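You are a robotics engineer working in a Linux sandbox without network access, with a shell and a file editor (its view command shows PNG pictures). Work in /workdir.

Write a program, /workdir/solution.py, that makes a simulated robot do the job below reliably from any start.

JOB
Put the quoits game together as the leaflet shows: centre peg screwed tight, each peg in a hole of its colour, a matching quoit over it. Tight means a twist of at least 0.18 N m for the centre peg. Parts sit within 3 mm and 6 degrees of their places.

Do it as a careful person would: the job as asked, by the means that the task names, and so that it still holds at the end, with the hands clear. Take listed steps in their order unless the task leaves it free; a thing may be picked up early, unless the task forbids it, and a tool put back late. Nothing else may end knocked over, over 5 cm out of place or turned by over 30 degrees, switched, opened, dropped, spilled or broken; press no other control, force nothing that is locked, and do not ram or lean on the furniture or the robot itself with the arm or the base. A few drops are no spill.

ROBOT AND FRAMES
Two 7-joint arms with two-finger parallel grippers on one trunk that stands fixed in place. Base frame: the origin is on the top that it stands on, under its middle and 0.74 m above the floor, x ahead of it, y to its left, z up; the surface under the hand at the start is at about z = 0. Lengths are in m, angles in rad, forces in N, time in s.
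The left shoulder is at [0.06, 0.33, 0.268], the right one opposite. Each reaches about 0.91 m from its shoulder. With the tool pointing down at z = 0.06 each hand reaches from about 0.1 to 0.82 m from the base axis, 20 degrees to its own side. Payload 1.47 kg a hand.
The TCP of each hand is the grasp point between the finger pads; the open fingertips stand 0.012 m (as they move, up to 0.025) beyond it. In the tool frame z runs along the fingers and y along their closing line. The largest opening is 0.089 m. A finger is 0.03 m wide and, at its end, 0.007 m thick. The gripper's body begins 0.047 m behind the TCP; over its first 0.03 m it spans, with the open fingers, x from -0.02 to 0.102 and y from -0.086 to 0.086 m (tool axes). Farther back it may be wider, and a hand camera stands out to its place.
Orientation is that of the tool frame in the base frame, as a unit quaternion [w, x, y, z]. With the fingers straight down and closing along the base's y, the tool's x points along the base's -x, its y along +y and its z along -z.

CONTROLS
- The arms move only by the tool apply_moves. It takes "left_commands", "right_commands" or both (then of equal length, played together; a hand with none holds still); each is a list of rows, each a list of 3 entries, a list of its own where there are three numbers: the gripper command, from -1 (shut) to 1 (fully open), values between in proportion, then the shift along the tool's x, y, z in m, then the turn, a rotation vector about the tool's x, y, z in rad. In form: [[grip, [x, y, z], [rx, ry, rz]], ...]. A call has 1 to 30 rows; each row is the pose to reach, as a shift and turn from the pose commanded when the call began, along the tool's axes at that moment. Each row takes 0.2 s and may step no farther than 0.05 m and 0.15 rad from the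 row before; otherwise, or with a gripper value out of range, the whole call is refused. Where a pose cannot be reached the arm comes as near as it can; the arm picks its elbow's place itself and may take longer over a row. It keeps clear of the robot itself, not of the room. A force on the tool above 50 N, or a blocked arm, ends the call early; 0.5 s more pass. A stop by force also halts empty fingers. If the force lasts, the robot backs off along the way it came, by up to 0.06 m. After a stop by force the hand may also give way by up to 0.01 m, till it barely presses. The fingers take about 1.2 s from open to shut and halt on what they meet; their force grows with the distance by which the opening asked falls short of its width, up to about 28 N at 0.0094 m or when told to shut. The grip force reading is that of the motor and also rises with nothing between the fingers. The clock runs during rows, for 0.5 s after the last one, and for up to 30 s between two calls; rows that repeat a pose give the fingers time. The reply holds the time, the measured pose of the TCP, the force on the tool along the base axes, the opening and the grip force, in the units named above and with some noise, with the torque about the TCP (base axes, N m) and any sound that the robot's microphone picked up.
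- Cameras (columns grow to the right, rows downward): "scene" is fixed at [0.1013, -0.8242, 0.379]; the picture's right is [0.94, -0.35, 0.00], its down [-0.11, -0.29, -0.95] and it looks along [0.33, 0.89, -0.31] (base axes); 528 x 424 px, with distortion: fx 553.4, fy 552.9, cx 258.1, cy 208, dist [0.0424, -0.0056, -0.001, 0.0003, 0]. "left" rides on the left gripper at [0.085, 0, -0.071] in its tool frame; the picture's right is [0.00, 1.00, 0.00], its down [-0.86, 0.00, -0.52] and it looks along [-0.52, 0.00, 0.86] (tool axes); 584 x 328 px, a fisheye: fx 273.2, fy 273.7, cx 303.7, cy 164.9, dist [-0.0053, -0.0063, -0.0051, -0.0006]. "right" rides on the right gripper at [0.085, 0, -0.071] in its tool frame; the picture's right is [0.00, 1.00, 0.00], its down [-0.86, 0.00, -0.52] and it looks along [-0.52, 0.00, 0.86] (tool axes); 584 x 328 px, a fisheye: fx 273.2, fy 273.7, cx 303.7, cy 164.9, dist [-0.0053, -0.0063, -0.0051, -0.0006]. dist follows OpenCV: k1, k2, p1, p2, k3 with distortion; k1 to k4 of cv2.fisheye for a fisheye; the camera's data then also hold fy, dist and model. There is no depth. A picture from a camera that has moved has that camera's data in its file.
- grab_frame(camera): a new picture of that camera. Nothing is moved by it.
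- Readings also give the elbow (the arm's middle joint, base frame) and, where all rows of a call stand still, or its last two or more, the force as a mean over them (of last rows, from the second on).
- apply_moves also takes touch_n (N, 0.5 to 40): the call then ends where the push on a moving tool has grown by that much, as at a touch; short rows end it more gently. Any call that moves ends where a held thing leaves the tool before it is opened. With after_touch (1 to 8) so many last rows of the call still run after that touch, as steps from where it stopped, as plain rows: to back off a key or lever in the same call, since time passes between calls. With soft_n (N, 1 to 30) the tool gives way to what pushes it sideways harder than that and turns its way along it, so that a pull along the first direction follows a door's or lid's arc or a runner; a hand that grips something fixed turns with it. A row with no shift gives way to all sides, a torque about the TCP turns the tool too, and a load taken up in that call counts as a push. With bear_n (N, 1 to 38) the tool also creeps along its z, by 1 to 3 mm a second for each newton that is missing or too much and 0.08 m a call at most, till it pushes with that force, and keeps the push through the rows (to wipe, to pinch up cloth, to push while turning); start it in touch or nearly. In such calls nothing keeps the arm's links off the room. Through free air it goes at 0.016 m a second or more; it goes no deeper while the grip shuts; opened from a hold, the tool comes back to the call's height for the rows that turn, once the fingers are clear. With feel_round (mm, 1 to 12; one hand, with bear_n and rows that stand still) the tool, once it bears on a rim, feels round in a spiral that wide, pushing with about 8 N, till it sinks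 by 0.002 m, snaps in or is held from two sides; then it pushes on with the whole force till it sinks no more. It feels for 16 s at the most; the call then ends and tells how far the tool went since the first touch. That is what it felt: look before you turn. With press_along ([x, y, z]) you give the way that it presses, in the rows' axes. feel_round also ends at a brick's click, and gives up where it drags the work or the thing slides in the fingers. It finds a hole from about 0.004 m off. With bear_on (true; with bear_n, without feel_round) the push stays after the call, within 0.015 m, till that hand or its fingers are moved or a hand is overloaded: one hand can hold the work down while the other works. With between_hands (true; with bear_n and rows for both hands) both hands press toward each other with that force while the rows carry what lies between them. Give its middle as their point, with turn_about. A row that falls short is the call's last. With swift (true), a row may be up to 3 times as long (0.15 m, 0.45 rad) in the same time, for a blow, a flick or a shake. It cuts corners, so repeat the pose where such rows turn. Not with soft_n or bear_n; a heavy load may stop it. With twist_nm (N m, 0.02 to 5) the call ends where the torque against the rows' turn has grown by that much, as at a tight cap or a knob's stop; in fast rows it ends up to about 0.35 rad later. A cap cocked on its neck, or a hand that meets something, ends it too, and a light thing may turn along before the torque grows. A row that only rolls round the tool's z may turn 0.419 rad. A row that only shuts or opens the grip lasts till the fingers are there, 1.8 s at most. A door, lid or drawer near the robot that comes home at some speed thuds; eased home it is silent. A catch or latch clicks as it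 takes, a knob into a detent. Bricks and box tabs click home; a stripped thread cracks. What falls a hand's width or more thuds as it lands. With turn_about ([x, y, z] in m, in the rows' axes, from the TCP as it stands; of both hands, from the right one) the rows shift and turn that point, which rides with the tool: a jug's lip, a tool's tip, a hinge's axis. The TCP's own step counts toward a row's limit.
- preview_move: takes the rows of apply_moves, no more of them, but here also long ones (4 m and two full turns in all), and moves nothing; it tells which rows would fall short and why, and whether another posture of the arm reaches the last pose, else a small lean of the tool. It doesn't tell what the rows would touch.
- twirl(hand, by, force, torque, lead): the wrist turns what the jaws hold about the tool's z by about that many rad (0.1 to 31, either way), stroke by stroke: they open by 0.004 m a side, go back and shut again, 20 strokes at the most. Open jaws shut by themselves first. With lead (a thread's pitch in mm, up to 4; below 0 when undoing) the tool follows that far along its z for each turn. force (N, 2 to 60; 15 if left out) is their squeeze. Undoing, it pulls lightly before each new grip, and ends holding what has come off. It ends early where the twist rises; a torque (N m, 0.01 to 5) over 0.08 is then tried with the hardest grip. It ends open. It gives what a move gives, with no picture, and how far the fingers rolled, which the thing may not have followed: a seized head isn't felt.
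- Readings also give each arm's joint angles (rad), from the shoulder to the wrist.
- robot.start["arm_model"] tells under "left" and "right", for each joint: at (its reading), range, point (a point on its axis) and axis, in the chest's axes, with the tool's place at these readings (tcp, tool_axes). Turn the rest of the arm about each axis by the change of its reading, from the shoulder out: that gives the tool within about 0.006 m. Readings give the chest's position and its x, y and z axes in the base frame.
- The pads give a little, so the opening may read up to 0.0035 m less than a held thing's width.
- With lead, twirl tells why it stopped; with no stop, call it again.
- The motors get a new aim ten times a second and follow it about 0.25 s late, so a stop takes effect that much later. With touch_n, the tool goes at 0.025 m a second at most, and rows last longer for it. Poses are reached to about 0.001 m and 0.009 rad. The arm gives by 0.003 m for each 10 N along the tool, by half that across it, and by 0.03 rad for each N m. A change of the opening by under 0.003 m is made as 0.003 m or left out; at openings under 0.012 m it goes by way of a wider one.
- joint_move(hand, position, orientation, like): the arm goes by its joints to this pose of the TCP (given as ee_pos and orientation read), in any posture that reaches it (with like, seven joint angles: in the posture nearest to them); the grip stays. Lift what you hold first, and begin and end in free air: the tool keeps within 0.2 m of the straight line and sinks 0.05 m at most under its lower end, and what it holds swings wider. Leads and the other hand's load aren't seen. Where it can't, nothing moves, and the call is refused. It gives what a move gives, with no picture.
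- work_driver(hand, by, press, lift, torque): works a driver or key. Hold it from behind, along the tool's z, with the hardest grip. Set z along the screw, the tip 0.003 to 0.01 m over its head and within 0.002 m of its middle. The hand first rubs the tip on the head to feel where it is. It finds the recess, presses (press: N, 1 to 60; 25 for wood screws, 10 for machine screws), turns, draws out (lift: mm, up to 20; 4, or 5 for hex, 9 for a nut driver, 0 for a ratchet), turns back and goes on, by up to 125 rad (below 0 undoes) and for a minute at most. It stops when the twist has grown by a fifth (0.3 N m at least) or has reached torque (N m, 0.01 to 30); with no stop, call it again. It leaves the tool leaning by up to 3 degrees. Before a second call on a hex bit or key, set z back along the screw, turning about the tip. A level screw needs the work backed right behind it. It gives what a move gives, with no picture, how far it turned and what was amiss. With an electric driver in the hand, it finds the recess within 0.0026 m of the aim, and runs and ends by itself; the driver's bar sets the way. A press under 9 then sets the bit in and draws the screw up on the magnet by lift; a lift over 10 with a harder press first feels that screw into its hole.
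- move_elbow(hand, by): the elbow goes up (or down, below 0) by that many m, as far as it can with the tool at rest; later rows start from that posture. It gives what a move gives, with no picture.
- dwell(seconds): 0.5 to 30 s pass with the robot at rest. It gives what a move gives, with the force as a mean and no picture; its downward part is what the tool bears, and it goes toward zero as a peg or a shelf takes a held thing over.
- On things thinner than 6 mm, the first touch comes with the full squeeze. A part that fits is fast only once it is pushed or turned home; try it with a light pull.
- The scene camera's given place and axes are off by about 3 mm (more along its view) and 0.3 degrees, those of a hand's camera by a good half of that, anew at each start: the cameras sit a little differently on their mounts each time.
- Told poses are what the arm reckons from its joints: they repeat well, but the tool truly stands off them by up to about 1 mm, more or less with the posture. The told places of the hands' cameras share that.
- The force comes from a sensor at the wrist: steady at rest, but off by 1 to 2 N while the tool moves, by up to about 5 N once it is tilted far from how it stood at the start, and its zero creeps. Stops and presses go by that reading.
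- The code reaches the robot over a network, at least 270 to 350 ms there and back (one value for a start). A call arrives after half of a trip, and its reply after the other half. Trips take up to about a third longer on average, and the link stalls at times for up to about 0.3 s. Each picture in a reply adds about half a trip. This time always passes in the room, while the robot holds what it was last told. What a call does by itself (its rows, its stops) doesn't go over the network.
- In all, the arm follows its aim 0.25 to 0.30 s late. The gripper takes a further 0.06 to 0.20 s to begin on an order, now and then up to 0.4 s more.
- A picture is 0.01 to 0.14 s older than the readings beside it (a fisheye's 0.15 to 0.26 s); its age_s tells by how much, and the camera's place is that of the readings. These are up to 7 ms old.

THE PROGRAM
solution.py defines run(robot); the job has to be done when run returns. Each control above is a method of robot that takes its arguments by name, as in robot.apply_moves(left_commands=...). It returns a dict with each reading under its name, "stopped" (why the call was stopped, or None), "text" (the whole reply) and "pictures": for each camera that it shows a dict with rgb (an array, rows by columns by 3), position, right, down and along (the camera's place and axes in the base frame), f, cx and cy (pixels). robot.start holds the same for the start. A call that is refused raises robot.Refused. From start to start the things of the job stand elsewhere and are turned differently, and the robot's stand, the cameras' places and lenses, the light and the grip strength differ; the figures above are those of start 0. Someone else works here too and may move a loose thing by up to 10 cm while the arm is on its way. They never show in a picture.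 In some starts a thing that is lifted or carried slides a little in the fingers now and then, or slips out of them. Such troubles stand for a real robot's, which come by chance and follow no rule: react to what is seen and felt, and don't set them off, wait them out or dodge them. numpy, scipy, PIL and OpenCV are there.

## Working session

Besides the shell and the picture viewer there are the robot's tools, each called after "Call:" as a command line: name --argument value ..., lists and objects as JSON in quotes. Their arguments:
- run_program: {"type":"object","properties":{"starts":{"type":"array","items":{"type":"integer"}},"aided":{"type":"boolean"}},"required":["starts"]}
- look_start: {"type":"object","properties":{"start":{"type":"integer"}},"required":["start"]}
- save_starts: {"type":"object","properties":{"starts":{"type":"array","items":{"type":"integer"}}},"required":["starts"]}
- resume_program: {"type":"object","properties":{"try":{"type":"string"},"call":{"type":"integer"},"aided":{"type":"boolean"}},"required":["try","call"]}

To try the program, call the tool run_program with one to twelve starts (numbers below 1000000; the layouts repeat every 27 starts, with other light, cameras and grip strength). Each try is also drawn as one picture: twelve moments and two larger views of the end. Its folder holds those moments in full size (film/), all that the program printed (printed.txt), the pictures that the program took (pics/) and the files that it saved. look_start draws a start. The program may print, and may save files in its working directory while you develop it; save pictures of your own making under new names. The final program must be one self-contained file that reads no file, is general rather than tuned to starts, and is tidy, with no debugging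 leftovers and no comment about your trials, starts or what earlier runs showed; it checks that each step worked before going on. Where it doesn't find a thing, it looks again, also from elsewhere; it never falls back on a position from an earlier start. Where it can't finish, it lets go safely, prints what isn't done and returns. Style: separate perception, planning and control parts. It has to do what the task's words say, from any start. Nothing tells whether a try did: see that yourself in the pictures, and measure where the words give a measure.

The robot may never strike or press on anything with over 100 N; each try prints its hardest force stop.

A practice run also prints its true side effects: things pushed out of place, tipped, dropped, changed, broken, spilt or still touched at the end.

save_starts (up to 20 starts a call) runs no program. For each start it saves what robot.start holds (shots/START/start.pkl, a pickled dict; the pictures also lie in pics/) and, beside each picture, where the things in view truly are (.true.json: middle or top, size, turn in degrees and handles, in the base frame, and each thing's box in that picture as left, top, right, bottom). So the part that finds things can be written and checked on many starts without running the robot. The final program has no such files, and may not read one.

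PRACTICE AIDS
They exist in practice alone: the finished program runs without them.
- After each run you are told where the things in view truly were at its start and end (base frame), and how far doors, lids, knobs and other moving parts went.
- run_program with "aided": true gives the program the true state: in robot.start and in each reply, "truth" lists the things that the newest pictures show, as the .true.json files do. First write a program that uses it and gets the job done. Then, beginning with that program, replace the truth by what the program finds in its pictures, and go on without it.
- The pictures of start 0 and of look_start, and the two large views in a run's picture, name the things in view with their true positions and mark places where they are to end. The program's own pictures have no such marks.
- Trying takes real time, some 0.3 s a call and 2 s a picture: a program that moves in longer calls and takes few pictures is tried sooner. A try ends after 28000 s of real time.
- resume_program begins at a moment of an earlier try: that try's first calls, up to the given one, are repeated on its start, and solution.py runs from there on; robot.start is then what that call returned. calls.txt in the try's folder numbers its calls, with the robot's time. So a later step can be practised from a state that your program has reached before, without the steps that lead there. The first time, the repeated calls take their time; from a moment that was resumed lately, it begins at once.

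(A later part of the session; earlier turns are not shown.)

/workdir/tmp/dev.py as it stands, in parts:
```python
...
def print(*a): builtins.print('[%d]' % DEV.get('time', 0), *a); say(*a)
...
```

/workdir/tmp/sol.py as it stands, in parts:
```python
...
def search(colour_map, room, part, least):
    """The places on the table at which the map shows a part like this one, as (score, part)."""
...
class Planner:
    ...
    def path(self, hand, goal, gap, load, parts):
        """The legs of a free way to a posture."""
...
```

Call:
run_program --starts '[128,129,130,131,132,133,134,135,136,137,138,139]' --aided true

```text
start 128: the program ran to its end; ended at 746 s after 362 calls; force stops 0; side effects: none; picture: runs/033_start128/film.png
truly, at the start (base frame, m): lower bar middle [0.434, 0.219, 0.016], turned -123.0 degrees; upper bar middle [0.561, 0.565, 0.01], turned -86.0 degrees; blue peg middle [0.727, 0.439, 0.055], turned -129.0 degrees; blue quoit middle [0.249, -0.051, 0.007], turned -40.0 degrees; red peg middle [0.696, 0.4, 0.055], turned -129.0 degrees; red quoit middle [0.11, 0.102, 0.007], turned 72.0 degrees; red peg middle [0.664, 0.361, 0.055], turned -129.0 degrees; red quoit middle [0.294, 0.256, 0.007], turned 142.0 degrees; blue peg middle [0.633, 0.322, 0.055], turned -129.0 degrees; blue quoit middle [0.144, -0.168, 0.007], turned -113.0 degrees; centre peg middle [0.302, 0.436, 0.014], turned 180.0 degrees; leaflet middle [0.555, -0.024, 0.133], turned -139.0 degrees
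truly, at the end (base frame, m): lower bar middle [0.489, 0.279, 0.016], turned -116.0 degrees; upper bar middle [0.489, 0.278, 0.01], turned -26.0 degrees; blue peg middle [0.392, 0.326, 0.053], turned -144.0 degrees; blue quoit middle [0.586, 0.231, 0.027], turned 10.0 degrees; red peg middle [0.442, 0.182, 0.053], turned -160.0 degrees; red quoit middle [0.44, 0.182, 0.027], turned -152.0 degrees; red peg middle [0.537, 0.375, 0.053], turned -129.0 degrees; red quoit middle [0.537, 0.375, 0.027], turned -39.0 degrees; blue peg middle [0.586, 0.231, 0.053], turned -146.0 degrees; blue quoit middle [0.391, 0.326, 0.027], turned -18.0 degrees; centre peg middle [0.489, 0.279, 0.079], turned -28.0 degrees
[743] JUDGE 2.0 0.0 0.0 1.0 twist 0.23
[746] The quoits game is put together.

start 129: the program ran to its end; ended at 776 s after 363 calls; force stops 0; side effects: none; picture: runs/033_start129/film.png
truly, at the start (base frame, m): lower bar middle [0.3, 0.02, 0.016], turned -92.0 degrees; upper bar middle [0.189, 0.266, 0.01], turned 97.0 degrees; blue peg middle [0.372, 0.402, 0.055], turned -100.0 degrees; blue quoit middle [0.413, -0.134, 0.007], turned 6.0 degrees; red peg middle [0.363, 0.353, 0.055], turned -100.0 degrees; red quoit middle [0.345, -0.402, 0.007], turned -68.0 degrees; red peg middle [0.354, 0.304, 0.055], turned -100.0 degrees; red quoit middle [0.431, 0.051, 0.007], turned -90.0 degrees; blue peg middle [0.345, 0.255, 0.055], turned -100.0 degrees; blue quoit middle [0.193, -0.192, 0.007], turned -138.0 degrees; centre peg middle [0.456, 0.217, 0.014], turned -116.0 degrees; leaflet middle [0.624, 0.081, 0.133], turned -90.0 degrees; peg holder middle [0.358, 0.328, 0.011], turned -100.0 degrees
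truly, at the end (base frame, m): lower bar middle [0.303, 0.009, 0.016], turned -89.0 degrees; upper bar middle [0.303, 0.01, 0.01], turned 1.0 degrees; blue peg middle [0.195, 0.007, 0.053], turned 167.0 degrees; blue quoit middle [0.411, 0.012, 0.027], turned 18.0 degrees; red peg middle [0.305, -0.098, 0.053], turned -178.0 degrees; red quoit middle [0.305, -0.099, 0.027], turned -40.0 degrees; red peg middle [0.301, 0.117, 0.053], turned -148.0 degrees; red quoit middle [0.301, 0.118, 0.027], turned 134.0 degrees; blue peg middle [0.411, 0.012, 0.053], turned -120.0 degrees; blue quoit middle [0.194, 0.006, 0.027], turned 115.0 degrees; centre peg middle [0.303, 0.009, 0.079], turned -79.0 degrees
[769] JUDGE 1.0 1.0 0.0 1.4 twist 0.25
[775] The quoits game is put together.

start 130: the program ran to its end; ended at 775 s after 363 calls; force stops 0; side effects: none; picture: runs/033_start130/film.png
truly, at the start (base frame, m): lower bar middle [0.337, 0.323, 0.016], turned -18.0 degrees; upper bar middle [0.145, 0.53, 0.01], turned -35.0 degrees; blue peg middle [0.394, 0.586, 0.055], turned -114.0 degrees; blue quoit middle [0.187, 0.187, 0.007], turned -69.0 degrees; red peg middle [0.374, 0.54, 0.055], turned -114.0 degrees; red quoit middle [0.225, -0.109, 0.007], turned 141.0 degrees; red peg middle [0.354, 0.495, 0.055], turned -114.0 degrees; red quoit middle [0.401, 0.081, 0.007], turned -1.0 degrees; blue peg middle [0.334, 0.449, 0.055], turned -114.0 degrees; blue quoit middle [0.282, -0.244, 0.007], turned -110.0 degrees; centre peg middle [0.339, 0.191, 0.014], turned -158.0 degrees; peg holder middle [0.364, 0.517, 0.011], turned -114.0 degrees; leaflet middle [0.625, 0.167, 0.133], turned -86.0 degrees
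truly, at the end (base frame, m): lower bar middle [0.199, 0.704, 0.016], turned 15.0 degrees; upper bar middle [0.199, 0.704, 0.01], turned -74.0 degrees; blue peg middle [0.17, 0.808, 0.053], turned -77.0 degrees; blue quoit middle [0.228, 0.599, 0.027], turned -85.0 degrees; red peg middle [0.303, 0.732, 0.053], turned -92.0 degrees; red quoit middle [0.096, 0.677, 0.027], turned 75.0 degrees; red peg middle [0.095, 0.676, 0.053], turned -64.0 degrees; red quoit middle [0.305, 0.732, 0.027], turned 89.0 degrees; blue peg middle [0.228, 0.6, 0.053], turned -77.0 degrees; blue quoit middle [0.17, 0.808, 0.027], turned -108.0 degrees; centre peg middle [0.199, 0.704, 0.079], turned -176.0 degrees
[771] JUDGE 2.0 1.4 0.0 1.0 twist 0.32
[774] The quoits game is put together.

start 131: the program ran to its end; ended at 799 s after 378 calls; force stops 0; side effects: none; picture: runs/033_start131/film.png
truly, at the start (base frame, m): lower bar middle [0.091, 0.195, 0.016], turned 166.0 degrees; upper bar middle [0.181, 0.527, 0.01], turned 96.0 degrees; blue peg middle [0.335, 0.592, 0.055], turned -100.0 degrees; blue quoit middle [0.351, 0.018, 0.007], turned 62.0 degrees; red peg middle [0.327, 0.543, 0.055], turned -100.0 degrees; red quoit middle [0.143, -0.131, 0.007], turned 55.0 degrees; red peg middle [0.318, 0.494, 0.055], turned -100.0 degrees; red quoit middle [0.154, 0.02, 0.007], turned 153.0 degrees; blue peg middle [0.309, 0.445, 0.055], turned -100.0 degrees; blue quoit middle [0.273, -0.187, 0.007], turned -11.0 degrees; centre peg middle [0.486, 0.265, 0.014], turned 67.0 degrees; peg holder middle [0.322, 0.518, 0.011], turned -100.0 degrees; leaflet middle [0.648, 0.127, 0.133], turned -90.0 degrees
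truly, at the end (base frame, m): lower bar middle [0.541, 0.524, 0.016], turned -53.0 degrees; upper bar middle [0.541, 0.524, 0.01], turned 38.0 degrees; blue peg middle [0.456, 0.457, 0.053], turned -141.0 degrees; blue quoit middle [0.625, 0.59, 0.027], turned 160.0 degrees; red peg middle [0.476, 0.61, 0.053], turned -110.0 degrees; red quoit middle [0.476, 0.61, 0.027], turned 168.0 degrees; red peg middle [0.606, 0.438, 0.053], turned -127.0 degrees; red quoit middle [0.606, 0.437, 0.027], turned 44.0 degrees; blue peg middle [0.627, 0.59, 0.053], turned -97.0 degrees; blue quoit middle [0.456, 0.458, 0.027], turned 93.0 degrees; centre peg middle [0.541, 0.524, 0.079], turned -75.0 degrees
[557] Trouble: the left arm was stopped in row 5 (left hand): the held thing left the tool; the commanded pose is now the measured one
[557] Trouble: the blue quoit slipped out of the fingers
[794] JUDGE 1.0 0.0 2.0 1.0 twist 0.28
[799] The quoits game is put together.

start 132: the program ran to its end; ended at 438 s after 198 calls; force stops 0; side effects: none; picture: runs/033_start132/film.png
truly, at the start (base frame, m): lower bar middle [0.349, 0.042, 0.016], turned 18.0 degrees; upper bar middle [0.472, 0.505, 0.01], turned -142.0 degrees; blue peg middle [0.525, 0.426, 0.055], turned -127.0 degrees; blue quoit middle [0.186, 0.302, 0.007], turned 132.0 degrees; red peg middle [0.495, 0.386, 0.055], turned -127.0 degrees; red quoit middle [0.162, 0.117, 0.007], turned 33.0 degrees; red peg middle [0.465, 0.346, 0.055], turned -127.0 degrees; red quoit middle [0.0, 0.18, 0.007], turned 174.0 degrees; blue peg middle [0.435, 0.306, 0.055], turned -127.0 degrees; blue quoit middle [0.15, -0.167, 0.007], turned -23.0 degrees; centre peg middle [0.547, 0.145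, 0.014], turned -162.0 degrees; leaflet middle [0.572, -0.059, 0.133], turned -135.0 degrees; peg holder middle [0.48, 0.366, 0.011], turned -127.0 degrees
truly, at the end (base frame, m): lower bar middle [0.424, 0.127, 0.016], turned 22.0 degrees; upper bar middle [0.424, 0.127, 0.01], turned 112.0 degrees; blue peg middle [0.525, 0.426, 0.055], turned -127.0 degrees; blue quoit middle [0.186, 0.302, 0.007], turned 132.0 degrees; red peg middle [0.495, 0.386, 0.055], turned -127.0 degrees; red quoit middle [0.162, 0.117, 0.007], turned 33.0 degrees; red peg middle [0.465, 0.346, 0.055], turned -127.0 degrees; red quoit middle [0.0, 0.18, 0.007], turned 174.0 degrees; blue peg middle [0.435, 0.306, 0.055], turned -127.0 degrees; blue quoit middle [0.15, -0.167, 0.007], turned -23.0 degrees; centre peg middle [0.424, 0.127, 0.083], turned 123.0 degrees; leaflet middle [0.572, -0.059, 0.133], turned -135.0 degrees; peg holder middle [0.48, 0.366, 0.011], turned -127.0 degrees
[292] Trouble: the lower bar is not seen under the centre peg
[313] MOVED lower bar [153.1, 113.4, 0.0] [0.3,-0.6,0.0]y0.1
[320] Trouble: the fingers met something on their way down to the centre peg
[334] Trouble: the fingers met something on their way down to the centre peg
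[348] Trouble: the fingers met something on their way down to the centre peg
[363] Trouble: the fingers met something on their way down to the centre peg
[377] Trouble: the fingers met something on their way down to the centre peg
[401] Trouble: the fingers met something on their way down to the centre peg
[416] Trouble: the fingers met something on their way down to the centre peg
[430] Trouble: the fingers met something on their way down to the centre peg
[437] Trouble: the centre peg is not where it was seen
[437] CAPPED

start 133: the program ran to its end; ended at 892 s after 385 calls; force stops 0; side effects: none; picture: runs/033_start133/film.png
truly, at the start (base frame, m): lower bar middle [0.177, 0.088, 0.016], turned -73.0 degrees; upper bar middle [0.419, 0.442, 0.01], turned -107.0 degrees; blue peg middle [0.3, 0.427, 0.055], turned -88.0 degrees; blue quoit middle [0.09, -0.172, 0.007], turned 111.0 degrees; red peg middle [0.302, 0.377, 0.055], turned -88.0 degrees; red quoit middle [0.283, -0.175, 0.007], turned -136.0 degrees; red peg middle [0.304, 0.327, 0.055], turned -88.0 degrees; red quoit middle [0.367, 0.018, 0.007], turned 170.0 degrees; blue peg middle [0.306, 0.277, 0.055], turned -88.0 degrees; blue quoit middle [0.501, -0.253, 0.007], turned 62.0 degrees; centre peg middle [0.394, 0.123, 0.014], turned 159.0 degrees; leaflet middle [0.629, 0.049, 0.133], turned -94.0 degrees; peg holder middle [0.303, 0.352, 0.011], turned -88.0 degrees
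truly, at the end (base frame, m): lower bar middle [0.326, -0.021, 0.016], turned -54.0 degrees; upper bar middle [0.326, -0.022, 0.01], turned -144.0 degrees; blue peg middle [0.239, -0.085, 0.053], turned -172.0 degrees; blue quoit middle [0.239, -0.085, 0.027], turned 57.0 degrees; red peg middle [0.389, -0.108, 0.053], turned 172.0 degrees; red quoit middle [0.389, -0.109, 0.027], turned 106.0 degrees; red peg middle [0.262, 0.066, 0.053], turned -97.0 degrees; red quoit middle [0.262, 0.067, 0.027], turned 142.0 degrees; blue peg middle [0.413, 0.042, 0.053], turned -114.0 degrees; blue quoit middle [0.412, 0.041, 0.027], turned -142.0 degrees; centre peg middle [0.326, -0.021, 0.079], turned -2.0 degrees
[884] JUDGE 1.0 1.0 0.0 1.4 twist 0.3
[892] The quoits game is put together.

start 134: the program ran to its end; ended at 910 s after 394 calls; force stops 0; side effects: none; picture: runs/033_start134/film.png
truly, at the start (base frame, m): lower bar middle [0.292, 0.174, 0.016], turned -154.0 degrees; upper bar middle [0.083, 0.522, 0.01], turned 28.0 degrees; blue peg middle [0.26, 0.636, 0.055], turned -87.0 degrees; blue quoit middle [0.022, 0.157, 0.007], turned -70.0 degrees; red peg middle [0.263, 0.586, 0.055], turned -87.0 degrees; red quoit middle [0.164, -0.045, 0.007], turned 31.0 degrees; red peg middle [0.266, 0.536, 0.055], turned -87.0 degrees; red quoit middle [0.438, -0.065, 0.007], turned -78.0 degrees; blue peg middle [0.269, 0.486, 0.055], turned -87.0 degrees; blue quoit middle [0.254, -0.221, 0.007], turned -97.0 degrees; centre peg middle [0.364, 0.383, 0.014], turned -117.0 degrees; leaflet middle [0.583, 0.226, 0.133], turned -85.0 degrees; peg holder middle [0.264, 0.561, 0.011], turned -87.0 degrees
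truly, at the end (base frame, m): lower bar middle [0.309, 0.085, 0.016], turned 179.0 degrees; upper bar middle [0.309, 0.085, 0.01], turned -90.0 degrees; blue peg middle [0.309, -0.023, 0.053], turned 169.0 degrees; blue quoit middle [0.311, -0.023, 0.027], turned -84.0 degrees; red peg middle [0.417, 0.084, 0.053], turned -178.0 degrees; red quoit middle [0.201, 0.085, 0.027], turned 70.0 degrees; red peg middle [0.201, 0.086, 0.053], turned 167.0 degrees; red quoit middle [0.418, 0.083, 0.027], turned -101.0 degrees; blue peg middle [0.308, 0.193, 0.053], turned -147.0 degrees; blue quoit middle [0.308, 0.195, 0.027], turned -84.0 degrees; centre peg middle [0.309, 0.085, 0.079], turned 21.0 degrees
[167] Trouble: the fingers met something on their way down to the centre peg
[193] MOVED centre peg [-61.5, -37.6, 0.0] [-0.0,1.1,1.3]t91/91.3
[687] Trouble: the blue quoit cannot be brought to its place
[900] JUDGE 1.4 1.0 2.0 2.0 twist 0.33
[909] The quoits game is put together.

start 135: the program ran to its end; ended at 722 s after 353 calls; force stops 0; side effects: none; picture: runs/033_start135/film.png
truly, at the start (base frame, m): lower bar middle [0.346, 0.04, 0.016], turned -93.0 degrees; upper bar middle [0.403, 0.347, 0.01], turned 69.0 degrees; blue peg middle [0.232, 0.422, 0.055], turned -77.0 degrees; blue quoit middle [0.226, -0.275, 0.007], turned -162.0 degrees; red peg middle [0.243, 0.373, 0.055], turned -77.0 degrees; red quoit middle [0.17, -0.075, 0.007], turned -144.0 degrees; red peg middle [0.254, 0.325, 0.055], turned -77.0 degrees; red quoit middle [0.455, -0.017, 0.007], turned -57.0 degrees; blue peg middle [0.265, 0.276, 0.055], turned -77.0 degrees; blue quoit middle [0.428, -0.266, 0.007], turned -28.0 degrees; centre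 peg middle [0.265, 0.09, 0.014], turned 81.0 degrees; leaflet middle [0.643, 0.04, 0.133], turned -89.0 degrees; peg holder middle [0.248, 0.349, 0.011], turned -77.0 degrees
truly, at the end (base frame, m): lower bar middle [0.529, -0.424, 0.016], turned -107.0 degrees; upper bar middle [0.529, -0.423, 0.01], turned -16.0 degrees; blue peg middle [0.425, -0.394, 0.053], turned 121.0 degrees; blue quoit middle [0.633, -0.453, 0.027], turned 139.0 degrees; red peg middle [0.499, -0.527, 0.053], turned -134.0 degrees; red quoit middle [0.499, -0.528, 0.027], turned 116.0 degrees; red peg middle [0.56, -0.32, 0.053], turned -148.0 degrees; red quoit middle [0.56, -0.319, 0.027], turned -73.0 degrees; blue peg middle [0.633, -0.453, 0.053], turned -179.0 degrees; blue quoit middle [0.425, -0.393, 0.027], turned -31.0 degrees; centre peg middle [0.529, -0.424, 0.079], turned -55.0 degrees
[717] JUDGE 1.0 1.0 0.0 1.0 twist 0.35
[722] The quoits game is put together.

start 136: the program ran to its end; ended at 874 s after 425 calls; force stops 0; side effects: none; picture: runs/033_start136/film.png
truly, at the start (base frame, m): lower bar middle [0.422, 0.462, 0.016], turned -113.0 degrees; upper bar middle [0.164, 0.289, 0.01], turned 96.0 degrees; blue peg middle [0.258, 0.6, 0.055], turned -80.0 degrees; blue quoit middle [0.264, -0.008, 0.007], turned -80.0 degrees; red peg middle [0.267, 0.551, 0.055], turned -80.0 degrees; red quoit middle [0.191, -0.179, 0.007], turned 156.0 degrees; red peg middle [0.275, 0.502, 0.055], turned -80.0 degrees; red quoit middle [0.342, 0.12, 0.007], turned 69.0 degrees; blue peg middle [0.284, 0.452, 0.055], turned -80.0 degrees; blue quoit middle [0.411, -0.157, 0.007], turned 89.0 degrees; centre peg middle [0.298, 0.27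, 0.014], turned -122.0 degrees; leaflet middle [0.618, 0.187, 0.133], turned -88.0 degrees; peg holder middle [0.271, 0.526, 0.011], turned -80.0 degrees
truly, at the end (base frame, m): lower bar middle [0.496, 0.56, 0.016], turned 56.0 degrees; upper bar middle [0.496, 0.56, 0.01], turned -34.0 degrees; blue peg middle [0.407, 0.62, 0.053], turned -92.0 degrees; blue quoit middle [0.408, 0.622, 0.027], turned 22.0 degrees; red peg middle [0.435, 0.47, 0.053], turned -124.0 degrees; red quoit middle [0.558, 0.649, 0.027], turned -82.0 degrees; red peg middle [0.557, 0.648, 0.053], turned -96.0 degrees; red quoit middle [0.436, 0.471, 0.027], turned -177.0 degrees; blue peg middle [0.585, 0.498, 0.053], turned -95.0 degrees; blue quoit middle [0.584, 0.498, 0.027], turned -109.0 degrees; centre peg middle [0.496, 0.56, 0.079], turned -16.0 degrees
[795] Trouble: the blue quoit cannot be brought to its place
[869] JUDGE 1.4 1.4 1.0 2.2 twist 0.27
[874] The quoits game is put together.

start 137: the program ran to its end; ended at 758 s after 364 calls; force stops 0; side effects: none; picture: runs/033_start137/film.png
truly, at the start (base frame, m): lower bar middle [0.302, 0.098, 0.016], turned -53.0 degrees; upper bar middle [0.413, 0.556, 0.01], turned 27.0 degrees; blue peg middle [0.612, 0.514, 0.055], turned -144.0 degrees; blue quoit middle [0.383, 0.208, 0.007], turned 22.0 degrees; red peg middle [0.572, 0.484, 0.055], turned -144.0 degrees; red quoit middle [0.106, 0.102, 0.007], turned 167.0 degrees; red peg middle [0.532, 0.455, 0.055], turned -144.0 degrees; red quoit middle [0.323, 0.349, 0.007], turned -116.0 degrees; blue peg middle [0.492, 0.425, 0.055], turned -144.0 degrees; blue quoit middle [0.132, -0.147, 0.007], turned -120.0 degrees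; centre peg middle [0.529, 0.285, 0.014], turned -165.0 degrees; leaflet middle [0.617, -0.01, 0.133], turned -138.0 degrees; peg holder middle [0.552, 0.47, 0.011], turned -144.0 degrees
truly, at the end (base frame, m): lower bar middle [0.275, 0.002, 0.016], turned -71.0 degrees; upper bar middle [0.275, 0.002, 0.01], turned -160.0 degrees; blue peg middle [0.376, 0.038, 0.053], turned 152.0 degrees; blue quoit middle [0.376, 0.038, 0.027], turned 165.0 degrees; red peg middle [0.24, 0.104, 0.053], turned 167.0 degrees; red quoit middle [0.238, 0.103, 0.027], turned -78.0 degrees; red peg middle [0.31, -0.1, 0.053], turned 137.0 degrees; red quoit middle [0.311, -0.1, 0.027], turned -40.0 degrees; blue peg middle [0.173, -0.035, 0.053], turned 137.0 degrees; blue quoit middle [0.173, -0.034, 0.027], turned 127.0 degrees; centre peg middle [0.275, 0.002, 0.079], turned -11.0 degrees; leaflet middle [0.617, -0.01, 0.133], turned -138.0 degrees
[751] JUDGE 1.0 2.2 1.0 0.0 twist 0.27
[757] The quoits game is put together.

start 138: the program ran to its end; ended at 723 s after 340 calls; force stops 0; side effects: none; picture: runs/033_start138/film.png
truly, at the start (base frame, m): lower bar middle [0.308, -0.275, 0.016], turned -93.0 degrees; upper bar middle [0.199, -0.119, 0.01], turned -90.0 degrees; blue peg middle [0.399, 0.123, 0.055], turned -70.0 degrees; blue quoit middle [0.183, -0.378, 0.007], turned -99.0 degrees; red peg middle [0.416, 0.076, 0.055], turned -70.0 degrees; red quoit middle [0.144, -0.647, 0.007], turned 0.0 degrees; red peg middle [0.433, 0.029, 0.055], turned -70.0 degrees; red quoit middle [0.418, -0.469, 0.007], turned -145.0 degrees; blue peg middle [0.449, -0.018, 0.055], turned -70.0 degrees; blue quoit middle [0.382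, -0.661, 0.007], turned 150.0 degrees; centre peg middle [0.429, -0.176, 0.014], turned 141.0 degrees; peg holder middle [0.424, 0.052, 0.011], turned -70.0 degrees; leaflet middle [0.634, -0.348, 0.133], turned -93.0 degrees
truly, at the end (base frame, m): lower bar middle [0.233, -0.784, 0.016], turned 81.0 degrees; upper bar middle [0.232, -0.784, 0.01], turned 171.0 degrees; blue peg middle [0.339, -0.801, 0.053], turned 172.0 degrees; blue quoit middle [0.339, -0.8, 0.027], turned -19.0 degrees; red peg middle [0.216, -0.891, 0.053], turned 170.0 degrees; red quoit middle [0.25, -0.676, 0.027], turned 117.0 degrees; red peg middle [0.25, -0.677, 0.053], turned -174.0 degrees; red quoit middle [0.216, -0.892, 0.027], turned 163.0 degrees; blue peg middle [0.126, -0.767, 0.053], turned 159.0 degrees; blue quoit middle [0.126, -0.768, 0.027], turned 113.0 degrees; centre peg middle [0.233, -0.784, 0.079], turned -48.0 degrees
[719] JUDGE 1.0 1.0 1.0 1.0 twist 0.27
[723] The quoits game is put together.

start 139: the program ran to its end; ended at 916 s after 419 calls; force stops 0; side effects: none; picture: runs/033_start139/film.png
truly, at the start (base frame, m): lower bar middle [0.439, 0.131, 0.016], turned -94.0 degrees; upper bar middle [0.189, 0.264, 0.01], turned 96.0 degrees; blue peg middle [0.306, 0.2, 0.055], turned -85.0 degrees; blue quoit middle [0.306, -0.348, 0.007], turned 116.0 degrees; red peg middle [0.311, 0.15, 0.055], turned -85.0 degrees; red quoit middle [0.127, -0.627, 0.007], turned 119.0 degrees; red peg middle [0.315, 0.1, 0.055], turned -85.0 degrees; red quoit middle [0.108, -0.179, 0.007], turned -112.0 degrees; blue peg middle [0.32, 0.051, 0.055], turned -85.0 degrees; blue quoit middle [0.396, -0.55, 0.007], turned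 16.0 degrees; centre peg middle [0.149, -0.061, 0.014], turned 152.0 degrees; leaflet middle [0.627, -0.1, 0.133], turned -83.0 degrees; peg holder middle [0.313, 0.125, 0.011], turned -85.0 degrees
truly, at the end (base frame, m): lower bar middle [0.374, -0.107, 0.016], turned -115.0 degrees; upper bar middle [0.373, -0.107, 0.01], turned 155.0 degrees; blue peg middle [0.471, -0.153, 0.053], turned -129.0 degrees; blue quoit middle [0.471, -0.153, 0.027], turned -113.0 degrees; red peg middle [0.42, -0.01, 0.053], turned -104.0 degrees; red quoit middle [0.419, -0.01, 0.027], turned -130.0 degrees; red peg middle [0.328, -0.205, 0.053], turned -104.0 degrees; red quoit middle [0.327, -0.206, 0.027], turned 70.0 degrees; blue peg middle [0.276, -0.061, 0.053], turned -104.0 degrees; blue quoit middle [0.274, -0.061, 0.027], turned 131.0 degrees; centre peg middle [0.374, -0.107, 0.079], turned 15.0 degrees
[800] Trouble: the right arm was stopped in row 4 (right hand): the held thing left the tool; the commanded pose is now the measured one
[800] Trouble: the blue quoit slipped out of the fingers
[905] JUDGE 1.4 1.0 2.0 0.0 twist 0.33
[916] The quoits game is put together.
```

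```bash
cd /workdir; cut -c1-210 runs/033_start132/diag.txt | sed -n '1,125p'
```

```text
[   8 p8 c9]   stock 9 missing []
[   8 p8 c9] survey: missing [] mounts {'left': ([0.4, -0.0, 0.4], [0.2, 0.9, 0.3]), 'right': ([-0.1, -0.3, 1.3], [-1.6, 0.2, 0.2])} 
      h[0.479 0.359] lb[0.349 0.042] ub[0.473 0.503] cp[0.552 0.146]L rp[0.465 0.34 ] rp[0.495 0.38 ] bp[0.525 0.422] bp[0.435 0.303] rq[0.165 0.116] rq[0.004 0.177] bq[ 0.153 -0.165] bq[0.185 0.303]
[   8 p8 c9] site [0.275 0.   ] 0.0
[   8 p8 c9] TAKE lower bar right cost 0.6 at [0.349 0.042 0.01 ] tilt 0 q [ 1.   0.  -0.   2.3  0.   0.8  0.7]
[  35 p9 c13]   track rq[-0.7,-0.3,0.0] lb[-0.8,-0.5,0.0]y-0.6
[  46 p9 c17]   took True 0.0448 27.3
[  46 p9 c17]  BRING [[0.275, 0.0]]
[  48 p10 c19]   in hand 1.00 d [-0.1, -0.2, 0.0] rot [0.0, 0.1, 0.2] origin moved [-0.0, -0.1, -0.1] [-1.3,-0.1,0.3]y-0.1
[  48 p10 c19]   track rq[-0.6,-0.2,0.0] bq[-0.2,0.3,0.0]
[  50 p10 c20]   q [ 1.1 -0.2  0.   2.5  0.   0.8  1.1]
[  58 p10 c22]    touch True [-0.0, 0.8, 0.6] F [-0.2, -0.1, -1.8]
[  58 p10 c22]   let go at [275.0, 0.8, 0.0] F [-0.2, -0.1, -1.8]
[  61 p11 c25]   track rq[-0.8,-0.2,0.0] bq[0.2,0.1,0.0] lb[-1.1,-0.7,-0.0]y-0.0
[  61 p11 c25] TAKE upper bar left cost 2.2 at [0.473 0.503 0.01 ] tilt 0 q [-0.4 -0.1  0.   2.4  0.   0.8  0.3]
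[  70 p12 c29]   track h[-0.8,-1.9,-0.0]y-0.2 ub[-0.3,-1.3,0.0]y-0.8
[  82 p12 c33]   took True 0.0448 28.1
[  82 p12 c33]  BRING [[0.275, 0.0]]
[  86 p13 c36]   in hand 0.92 d [0.8, -0.0, -0.0] rot [-0.1, -0.2, 0.0] origin moved [0.7, 0.0, 0.2] [-0.3,0.2,-0.0]y-0.2
[  86 p13 c36]   track lb[0.3,-0.4,0.0]y-0.1 rq[1.4,-1.3,0.0]
[  86 p13 c36]   seat True [0.3,-0.4,-0.0]y-0.1 [276.3, 0.6]
[  88 p13 c37]   q [ 0.9 -0.2  0.   2.6  0.   0.8 -0.7]
[  92 p14 c39]   in hand 0.95 d [0.3, -0.5, 0.0] rot [0.2, 0.1, 0.2] origin moved [0.4, -0.4, -0.1] [-0.3,0.4,-0.9]y-0.2t1/0.4
[  92 p14 c39]   seat True [0.4,-0.4,0.0]y-0.1 [276.4, 0.6]
[ 100 p14 c41]    touch True [0.2, 0.4, -0.1] F [-0.2, 0.4, 0.9]
[ 102 p14 c42]    press True [0.3, 0.2, -0.1]
[ 102 p14 c42]   let go at [276.7, 0.8, -0.1] F [0.0, 0.0, -0.4]
[ 106 p15 c45]   seat True [0.7,-0.5,0.0]y-0.0 [276.7, 0.5]
[ 106 p15 c45]   seated upper bar 1.00 off [-0.0, 0.5] lean 0.0 [0.7,-0.0,0.0]y-0.1
[ 106 p15 c45] SHIFT centre peg
[ 106 p15 c45] TAKE centre peg right cost 1.5 at [0.552 0.146 0.014] tilt 45 q [ 0.5  0.5  0.4  1.8 -1.5  0.6  1.8]
[ 114 p15 c48]    JM off [ 0.39  0.   -0.4  -0.   -0.    0.   -0.  ] [-0.7  -0.02  0.02  1.67  0.01  1.14 -0.33]
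[ 125 p16 c54]   track h[-0.3,0.3,-0.0]y0.2 cp[-0.4,-0.3,0.3]t92/91.3
[ 137 p16 c58]   took True 0.0248 28.1
[ 137 p16 c58]  BRING [[0.425, 0.125]]
[ 142 p17 c60]   in hand 0.76 d [-1.4, 0.2, 1.4] rot [0.0, -0.0, -0.0] origin moved [-1.4, 0.2, 1.4] [1.3,-1.8,0.3]
[ 142 p17 c60]   track lb[5.6,-3.3,-0.0]y-1.6 ub[5.6,-3.3,0.0]y-3.4
[ 144 p17 c61]   q [ 1.2  0.7  0.   1.3 -0.7  1.5 -1. ]
[ 152 p17 c63]    touch True [0.1, -0.2, 0.1] F [0.3, 0.3, 0.2]
[ 152 p17 c63]   let go at [425.1, 124.8, 0.0] F [0.3, 0.3, 0.2]
[ 156 p18 c66] TAKE centre peg left cost 0.5 at [0.425 0.125 0.058] tilt 0 q [ 0.5 -0.1  0.   2.3  0.   0.9 -0. ]
[ 175 p19 c75]   track h[2.0,-0.6,-0.0]y-0.1 lb[0.6,-0.1,-0.0]y-0.1 ub[0.6,-0.1,0.0]y-0.0 cp[-1.2,0.6,-0.5]
[ 187 p19 c79]   took True 0.0244 27.8
[ 187 p19 c79]  BRING [[0.277, 0.001]]
[ 189 p20 c81]   in hand 0.76 d [1.5, -0.4, 0.0] rot [0.0, 0.0, 0.0] origin moved [1.5, -0.4, 0.0] [0.2,-0.1,1.5]
[ 189 p20 c81]   track lb[0.8,-0.4,0.0]y0.1 ub[0.8,-0.4,-0.0]y0.1 bq[-0.5,-0.0,0.0]
[ 189 p20 c81]   seat True [1.0,-0.5,0.0]y0.1 [277.0, 0.5]
[ 191 p20 c82]   q [ 1.  -0.2  0.   2.4  0.   1.  -0.1]
[ 196 p21 c84]   in hand 0.71 d [0.5, 0.5, 0.0] rot [-0.0, -0.0, -0.0] origin moved [0.5, 0.5, 0.0] [0.4,-1.1,2.4]
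[ 196 p21 c84]   seat True [0.6,-0.6,0.0]y0.0 [276.6, 0.4]
[ 203 p21 c88]    touch True [-0.5, 0.3, 7.2] F [0.1, -0.2, -2.2]
[ 216 p21 c97]    press False [0.6, -0.8, 7.3]
[ 221 p22 c99]   in hand 0.72 d [0.1, -0.1, 0.0] rot [-0.0, 0.0, 0.0] origin moved [0.1, -0.1, 0.0] [-0.2,-0.9,2.2]
[ 228 p23 c102]   in hand 0.73 d [-0.1, 0.0, -0.0] rot [0.0, 0.0, 0.0] origin moved [-0.1, 0.0, -0.0] [0.3,-0.8,2.3]
[ 228 p23 c102]   seat False [0.6,-1.6,-12.0]y0.0 [276.6, 0.4]
[ 228 p23 c102]   track bq[-1.0,0.2,0.0] lb[-1.7,5.8,-12.0]y0.1
[ 236 p23 c106]    touch True [-0.1, 0.4, 7.3] F [-0.2, -0.4, -2.8]
[ 249 p23 c115]    press False [0.3, 0.1, 8.0]
[ 254 p24 c117]   in hand 0.73 d [-0.6, 0.2, -0.0] rot [-0.0, 0.0, -0.0] origin moved [-0.6, 0.2, -0.0] [-0.1,-0.2,2.5]
[ 261 p25 c120]   in hand 0.77 d [0.6, -0.2, 0.0] rot [0.0, 0.0, -0.0] origin moved [0.6, -0.2, 0.0] [0.5,-1.1,2.5]
[ 261 p25 c120]   seat True [0.3,-0.6,0.0]y0.2 [274.3, 9.4]
[ 267 p25 c123]    touch True [0.2, -0.5, 7.3] F [-0.4, -0.1, 0.5]
[ 280 p25 c132]    press False [0.6, -0.7, 7.3]
[ 286 p26 c134]   in hand 0.67 d [-0.0, 0.2, -0.0] rot [-0.0, -0.0, 0.0] origin moved [-0.0, 0.2, -0.0] [-0.2,-1.6,2.3]
[ 292 p27 c137]   in hand 0.67 d [0.1, -0.0, 0.0] rot [-0.0, -0.0, -0.0] origin moved [0.1, -0.0, 0.0] [0.3,-1.5,2.1]t1/0.4
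[ 292 p27 c137]   seat False [1.3,-2.6,-12.0]y0.2t1/0.0 [274.3, 9.4]
[ 292 p27 c137]   track ub[-0.8,-0.1,-12.0]y-0.9t1/0.0
[ 292 p27 c137] Trouble: the lower bar is not seen under the centre peg
[ 298 p27 c138] PUT BACK
[ 305 p27 c140]   let go at [424.7, 124.9, 0.0] F [0.1, 0.3, -2.6]
[ 310 p28 c143] TAKE centre peg left cost 0.1 at [0.425 0.125 0.058] tilt 0 q [ 0.5 -0.1  0.   2.3  0.   0.9 -0.3]
[ 313 p29 c146] MOVED lower bar [153.1, 113.4, 0.0] [0.3,-0.6,0.0]y0.1
[ 313 p29 c146]   track h[2.2,-0.9,-0.0]y-0.4 lb[0.2,-0.4,0.0]y0.1 ub[1.2,-0.4,0.0]y-0.1 rq[1.4,0.9,0.0] cp[-5.1,4.6,-24.5]
[ 320 p29 c148] Trouble: the fingers met something on their way down to the centre peg
[ 324 p29 c149] TAKE centre peg left cost 0.7 at [0.419 0.131 0.058] tilt 0 q [ 0.5 -0.1  0.   2.3  0.   0.9  0.2]
[ 327 p30 c152]   track h[1.3,-0.9,0.0]y-0.3 lb[-0.8,-0.5,0.0]y-0.1 ub[0.2,-0.5,0.0]y-0.1 cp[-7.4,1.2,-24.5]
[ 334 p30 c154] Trouble: the fingers met something on their way down to the centre peg
[ 338 p30 c155] TAKE centre peg left cost 0.8 at [0.417 0.127 0.058] tilt 0 q [ 0.5 -0.1  0.   2.3  0.   0.9  0.8]
[ 341 p31 c158]   track h[1.1,-1.7,0.0]y-0.4 lb[-0.9,-0.9,0.0]y-0.1 ub[0.1,-0.9,0.0]y-0.0 rq[4.7,2.4,0.0] bq[0.6,1.1,0.0] cp[-7.0,-2.9,-24.5]
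[ 348 p31 c160] Trouble: the fingers met something on their way down to the centre peg
[ 352 p31 c161] TAKE centre peg left cost 0.9 at [0.417 0.123 0.058] tilt 0 q [ 0.5 -0.1  0.   2.3  0.   0.9 -0.8]
[ 356 p32 c164]   track lb[0.1,-0.5,-0.0]y0.1 ub[1.1,-0.5,-0.0]y0.0 rq[4.6,-0.7,0.0] cp[-1.4,7.1,-24.5]
[ 363 p32 c166] Trouble: the fingers met something on their way down to the centre peg
[ 367 p32 c167] TAKE centre peg left cost 0.8 at [0.423 0.133 0.058] tilt 0 q [ 0.5 -0.1  0.   2.3  0.   0.9 -1.3]
[ 370 p33 c170]   track h[2.1,-0.6,0.0]y-0.2 lb[-0.2,-0.4,0.0]y-0.0 ub[0.8,-0.4,0.0]y0.1 rq[0.1,0.7,0.0] bq[1.0,0.9,0.0] cp[2.1,6.0,-24.5]
[ 377 p33 c172] Trouble: the fingers met something on their way down to the centre peg
[ 381 p33 c173] TAKE centre peg right cost 0.9 at [0.426 0.132 0.058] tilt 0 q [ 0.9  0.4 -0.   1.6  0.   1.1  0.1]
[ 395 p34 c180]   track lb[-0.5,-0.7,-0.0]y0.0 ub[0.5,-0.7,0.0]y0.2 rq[3.6,1.1,0.0] bq[0.3,0.9,0.0] cp[-5.5,-6.4,-24.5]
[ 402 p34 c182] Trouble: the fingers met something on their way down to the centre peg
[ 406 p34 c183] TAKE centre peg right cost 0.7 at [0.419 0.12  0.058] tilt 0 q [ 0.9  0.4 -0.   1.7  0.   1.1 -0.5]
[ 409 p35 c186]   track lb[-0.7,-0.6,-0.0]y0.1 ub[0.3,-0.6,0.0]y0.2 rq[-0.4,0.8,0.0] cp[-0.9,-7.2,-24.5]
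[ 416 p35 c188] Trouble: the fingers met something on their way down to the centre peg
[ 420 p35 c189] TAKE centre peg right cost 0.8 at [0.423 0.119 0.058] tilt 0 q [ 0.9  0.4 -0.   1.7  0.   1.1 -1. ]
[ 423 p36 c192]   track lb[-0.3,-0.2,0.0]y0.1 ub[-0.3,-0.2,0.0]y0.2 rq[0.4,0.4,0.0] cp[2.3,-6.5,-24.5]
[ 430 p36 c194] Trouble: the fingers met something on their way down to the centre peg
[ 434 p36 c195] TAKE centre peg right cost 0.9 at [0.426 0.12  0.058] tilt 0 q [ 0.9  0.4 -0.   1.6  0.   1.1 -1.6]
[ 437 p37 c198]   track h[1.2,0.0,0.0]y-0.0 lb[0.0,-0.7,0.0]y0.2 ub[0.0,-0.7,0.0]y0.2
[ 437 p37 c198] Trouble: the centre peg is not where it was seen
[ 437 p37 c198] CAPPED
[ 437 p37 c198] END 303 MB
```

```bash
cd /workdir; cat > tmp/h1.py <<'E'
import glob,re,collections,os
H=collections.defaultdict(list); PR=collections.defaultdict(list)
for f in sorted(glob.glob('/workdir/runs/0*/diag.txt')):
    if int(os.path.basename(os.path.dirname(f))[:3])<19: continue
    kind=None; first=True; seat=False
    for l in open(f):
        m=re.search(r'TAKE (\w+ \w+)',l)
        if m: kind=m.group(1).replace('red ','').replace('blue ',''); first=True; seat=False
        if ' seat ' in l: seat=True
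        m=re.search(r'touch (\w+) \[.*?, .*?, (.*?)\]',l)
        if m and seat and kind!='quoit': H[kind].append(round(float(m.group(2))))
        m=re.search(r'press (\w+) \[.*?, .*?, (.*?)\]',l)
        if m: PR[kind].append((round(float(m.group(2))),m.group(1)[0]))
for k in H: print(k,'touch',sorted(collections.Counter(H[k]).items()),'\n    press',sorted(collections.Counter(PR[k]).items()))
E
python3 tmp/h1.py; grep -h "twist" runs/0[23]*/diag.txt | grep -v JUDGE | awk '{print $NF}' | sort | uniq -c | tr '\n' ';'; grep -A14 SCREW runs/033_start128/diag.txt | cut -c1-150; grep -B16 "twist 0.23" runs/033_start128/diag.txt | head -17| cut -c1-150
```

```text
upper bar touch [(-2, 1), (0, 38), (1, 12), (2, 4), (3, 2), (8, 6), (15, 3), (18, 4), (19, 4), (20, 4), (21, 8), (22, 16), (23, 12), (24, 6), (25, 1)] 
    press [((0, 'T'), 47), ((1, 'T'), 7), ((2, 'T'), 3), ((3, 'T'), 2), ((6, 'F'), 1), ((8, 'F'), 4), ((14, 'F'), 1)]
centre peg touch [(4, 3), (5, 50), (6, 3), (7, 5), (11, 4)] 
    press [((4, 'T'), 2), ((5, 'T'), 52), ((6, 'T'), 3), ((7, 'F'), 2), ((7, 'T'), 1), ((8, 'F'), 1)]
peg touch [(-1, 3), (0, 168), (1, 27), (2, 32), (12, 7), (13, 36), (14, 20), (15, 18), (16, 5), (17, 5), (19, 1)] 
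    press [((-1, 'T'), 3), ((0, 'T'), 168), ((1, 'T'), 29), ((2, 'T'), 30)]
      1 0.15;      1 0.17;      1 0.19;      1 0.20;      1 0.21;      3 0.23;      2 0.25;      2 0.26;      4 0.27;      7 0.28;      7 0.29;      2 0.30;      3 0.31;      3 0.32;      5 0.33;      2 0.34;      1 0.35;      1 0.36;      1 0.37;      2 0.38;      1 0.41;[ 180 p22 c80] SCREW
[ 184 p23 c83]   track ub[0.9,-0.7,-0.0]y0.4 lb[0.9,-0.7,0.0]y0.4
[ 194 p24 c87]   track h[1.7,0.7,0.0]y0.2 ub[1.6,-0.4,0.0]y0.4 rq[1.8,-0.6,0.0] lb[1.6,-0.4,-0.0]y0.3
[ 202 p24 c90]    roll 4.40  [478.1, 275.4, 96.5] F [-3.5, 2.3, 9.5] M [0.0, 0.1, 0.02] 0.0248
[ 208 p25 c94]   track h[1.3,0.9,0.0]y0.2 ub[1.5,-0.2,0.0]y0.6 rq[1.5,-0.5,0.0] lb[1.5,-0.2,0.0]y-0.3
[ 217 p25 c97]    roll 4.40  [479.6, 275.5, 95.8] F [-3.6, 1.8, 9.8] M [-0.01, 0.08, 0.02] 0.0245
[ 223 p26 c101]   track h[1.5,0.6,0.0]y0.2 ub[1.0,-0.1,0.0]y0.4 rq[1.7,-0.5,0.0] lb[1.0,-0.1,0.0]y-0.3
[ 231 p26 c104]    roll 4.40  [481.4, 275.7, 95.2] F [-4.3, 1.3, 10.0] M [-0.02, 0.09, 0.0] 0.0248
[ 237 p27 c108]   track h[1.2,0.9,-0.0]y0.1 ub[1.8,0.5,0.0]y-0.3 rq[1.7,-0.3,0.0] lb[0.8,0.5,0.0]y0.1
[ 246 p27 c111]    roll 4.40  [484.9, 276.8, 95.4] F [-1.1, 2.7, 8.3] M [-0.05, -0.05, 0.01] 0.0248
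[ 252 p28 c115]   track h[1.1,0.8,0.0]y0.2 ub[1.7,-0.0,0.0]y-0.2 rq[2.0,-0.3,0.0] lb[0.7,-0.0,0.0]y0.3
[ 261 p28 c118]    roll 4.40  [485.7, 276.4, 96.2] F [-3.5, 2.1, 9.5] M [0.03, 0.07, 0.0] 0.0248
[ 266 p29 c122]   track h[1.4,0.8,0.0]y0.2 ub[1.3,-0.1,0.0]y0.3 rq[2.1,-0.4,0.0] lb[1.3,-0.1,0.0]y-0.2
[ 274 p29 c125]    STOP apply_moves stopped in row 15 (left hand): the torque grew by the amount asked; the commanded pose is now the measured one
[ 274 p29 c125]    roll 4.40 stop [487.3, 277.4, 95.3] F [-0.9, 0.9, -0.2] M [0.04, -0.04, -0.04] 0.0248
[ 313 p31 c152]    roll 4.40 stop [489.4, 277.7, 96.1] F [-0.8, 0.8, -0.1] M [0.01, -0.11, -0.01] 0.0248
[ 318 p32 c156]   track ub[0.4,0.1,0.0]y0.1 lb[0.4,-0.9,-0.0]y-0.1
[ 323 p32 c159]    roll 0.04  [489.3, 278.5, 97.9] F [-4.7, 0.7, 8.8] M [-0.04, 0.05, 0.13] 0.0248
[ 325 p32 c160]    roll 0.04  [489.5, 278.4, 97.8] F [-4.4, 0.4, 8.6] M [-0.05, 0.03, 0.16] 0.0248
[ 326 p32 c161]    roll 0.04  [489.7, 278.4, 97.6] F [-4.1, 0.3, 8.5] M [-0.02, 0.07, 0.14] 0.0248
[ 328 p32 c162]    roll 0.04  [489.9, 278.2, 97.4] F [-2.4, 0.0, 7.5] M [-0.03, 0.02, 0.16] 0.0248
[ 329 p32 c163]    roll 0.04  [490.1, 278.1, 97.3] F [-2.5, 0.2, 7.3] M [-0.06, 0.0, 0.15] 0.0248
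[ 330 p32 c164]    roll 0.04  [490.3, 277.8, 97.0] F [-2.6, 0.1, 7.5] M [-0.03, -0.01, 0.12] 0.0248
[ 332 p32 c165]    roll 0.04  [490.5, 277.6, 96.9] F [-2.5, 0.3, 7.2] M [-0.05, 0.0, 0.11] 0.0248
[ 333 p32 c166]    roll 0.04  [490.5, 277.4, 96.6] F [-0.6, 0.3, 6.4] M [-0.05, -0.07, 0.09] 0.0248
[ 335 p32 c167]    roll 0.04  [490.7, 277.6, 96.3] F [-1.9, -1.2, 8.5] M [-0.08, 0.0, 0.07] 0.0248
[ 336 p32 c168]    roll 0.04  [490.8, 277.5, 96.1] F [-2.1, -1.2, 8.8] M [-0.03, -0.05, 0.1] 0.0248
[ 338 p32 c169]    roll 0.04  [490.8, 277.4, 95.8] F [-1.1, -1.4, 6.7] M [-0.01, -0.06, 0.13] 0.0245
[ 339 p32 c170]    roll 0.04  [490.7, 277.1, 95.3] F [-0.8, -1.5, 6.6] M [-0.12, -0.01, 0.18] 0.0248
[ 341 p32 c171]    roll 0.04  [490.8, 277.0, 95.0] F [-0.7, -2.0, 6.5] M [0.0, -0.03, 0.2] 0.0248
[ 342 p32 c172]    roll 0.04  [490.7, 276.9, 95.0] F [-2.1, -1.7, 9.0] M [-0.07, 0.02, 0.17] 0.0248
[ 342 p32 c172]   twist 0.23
```

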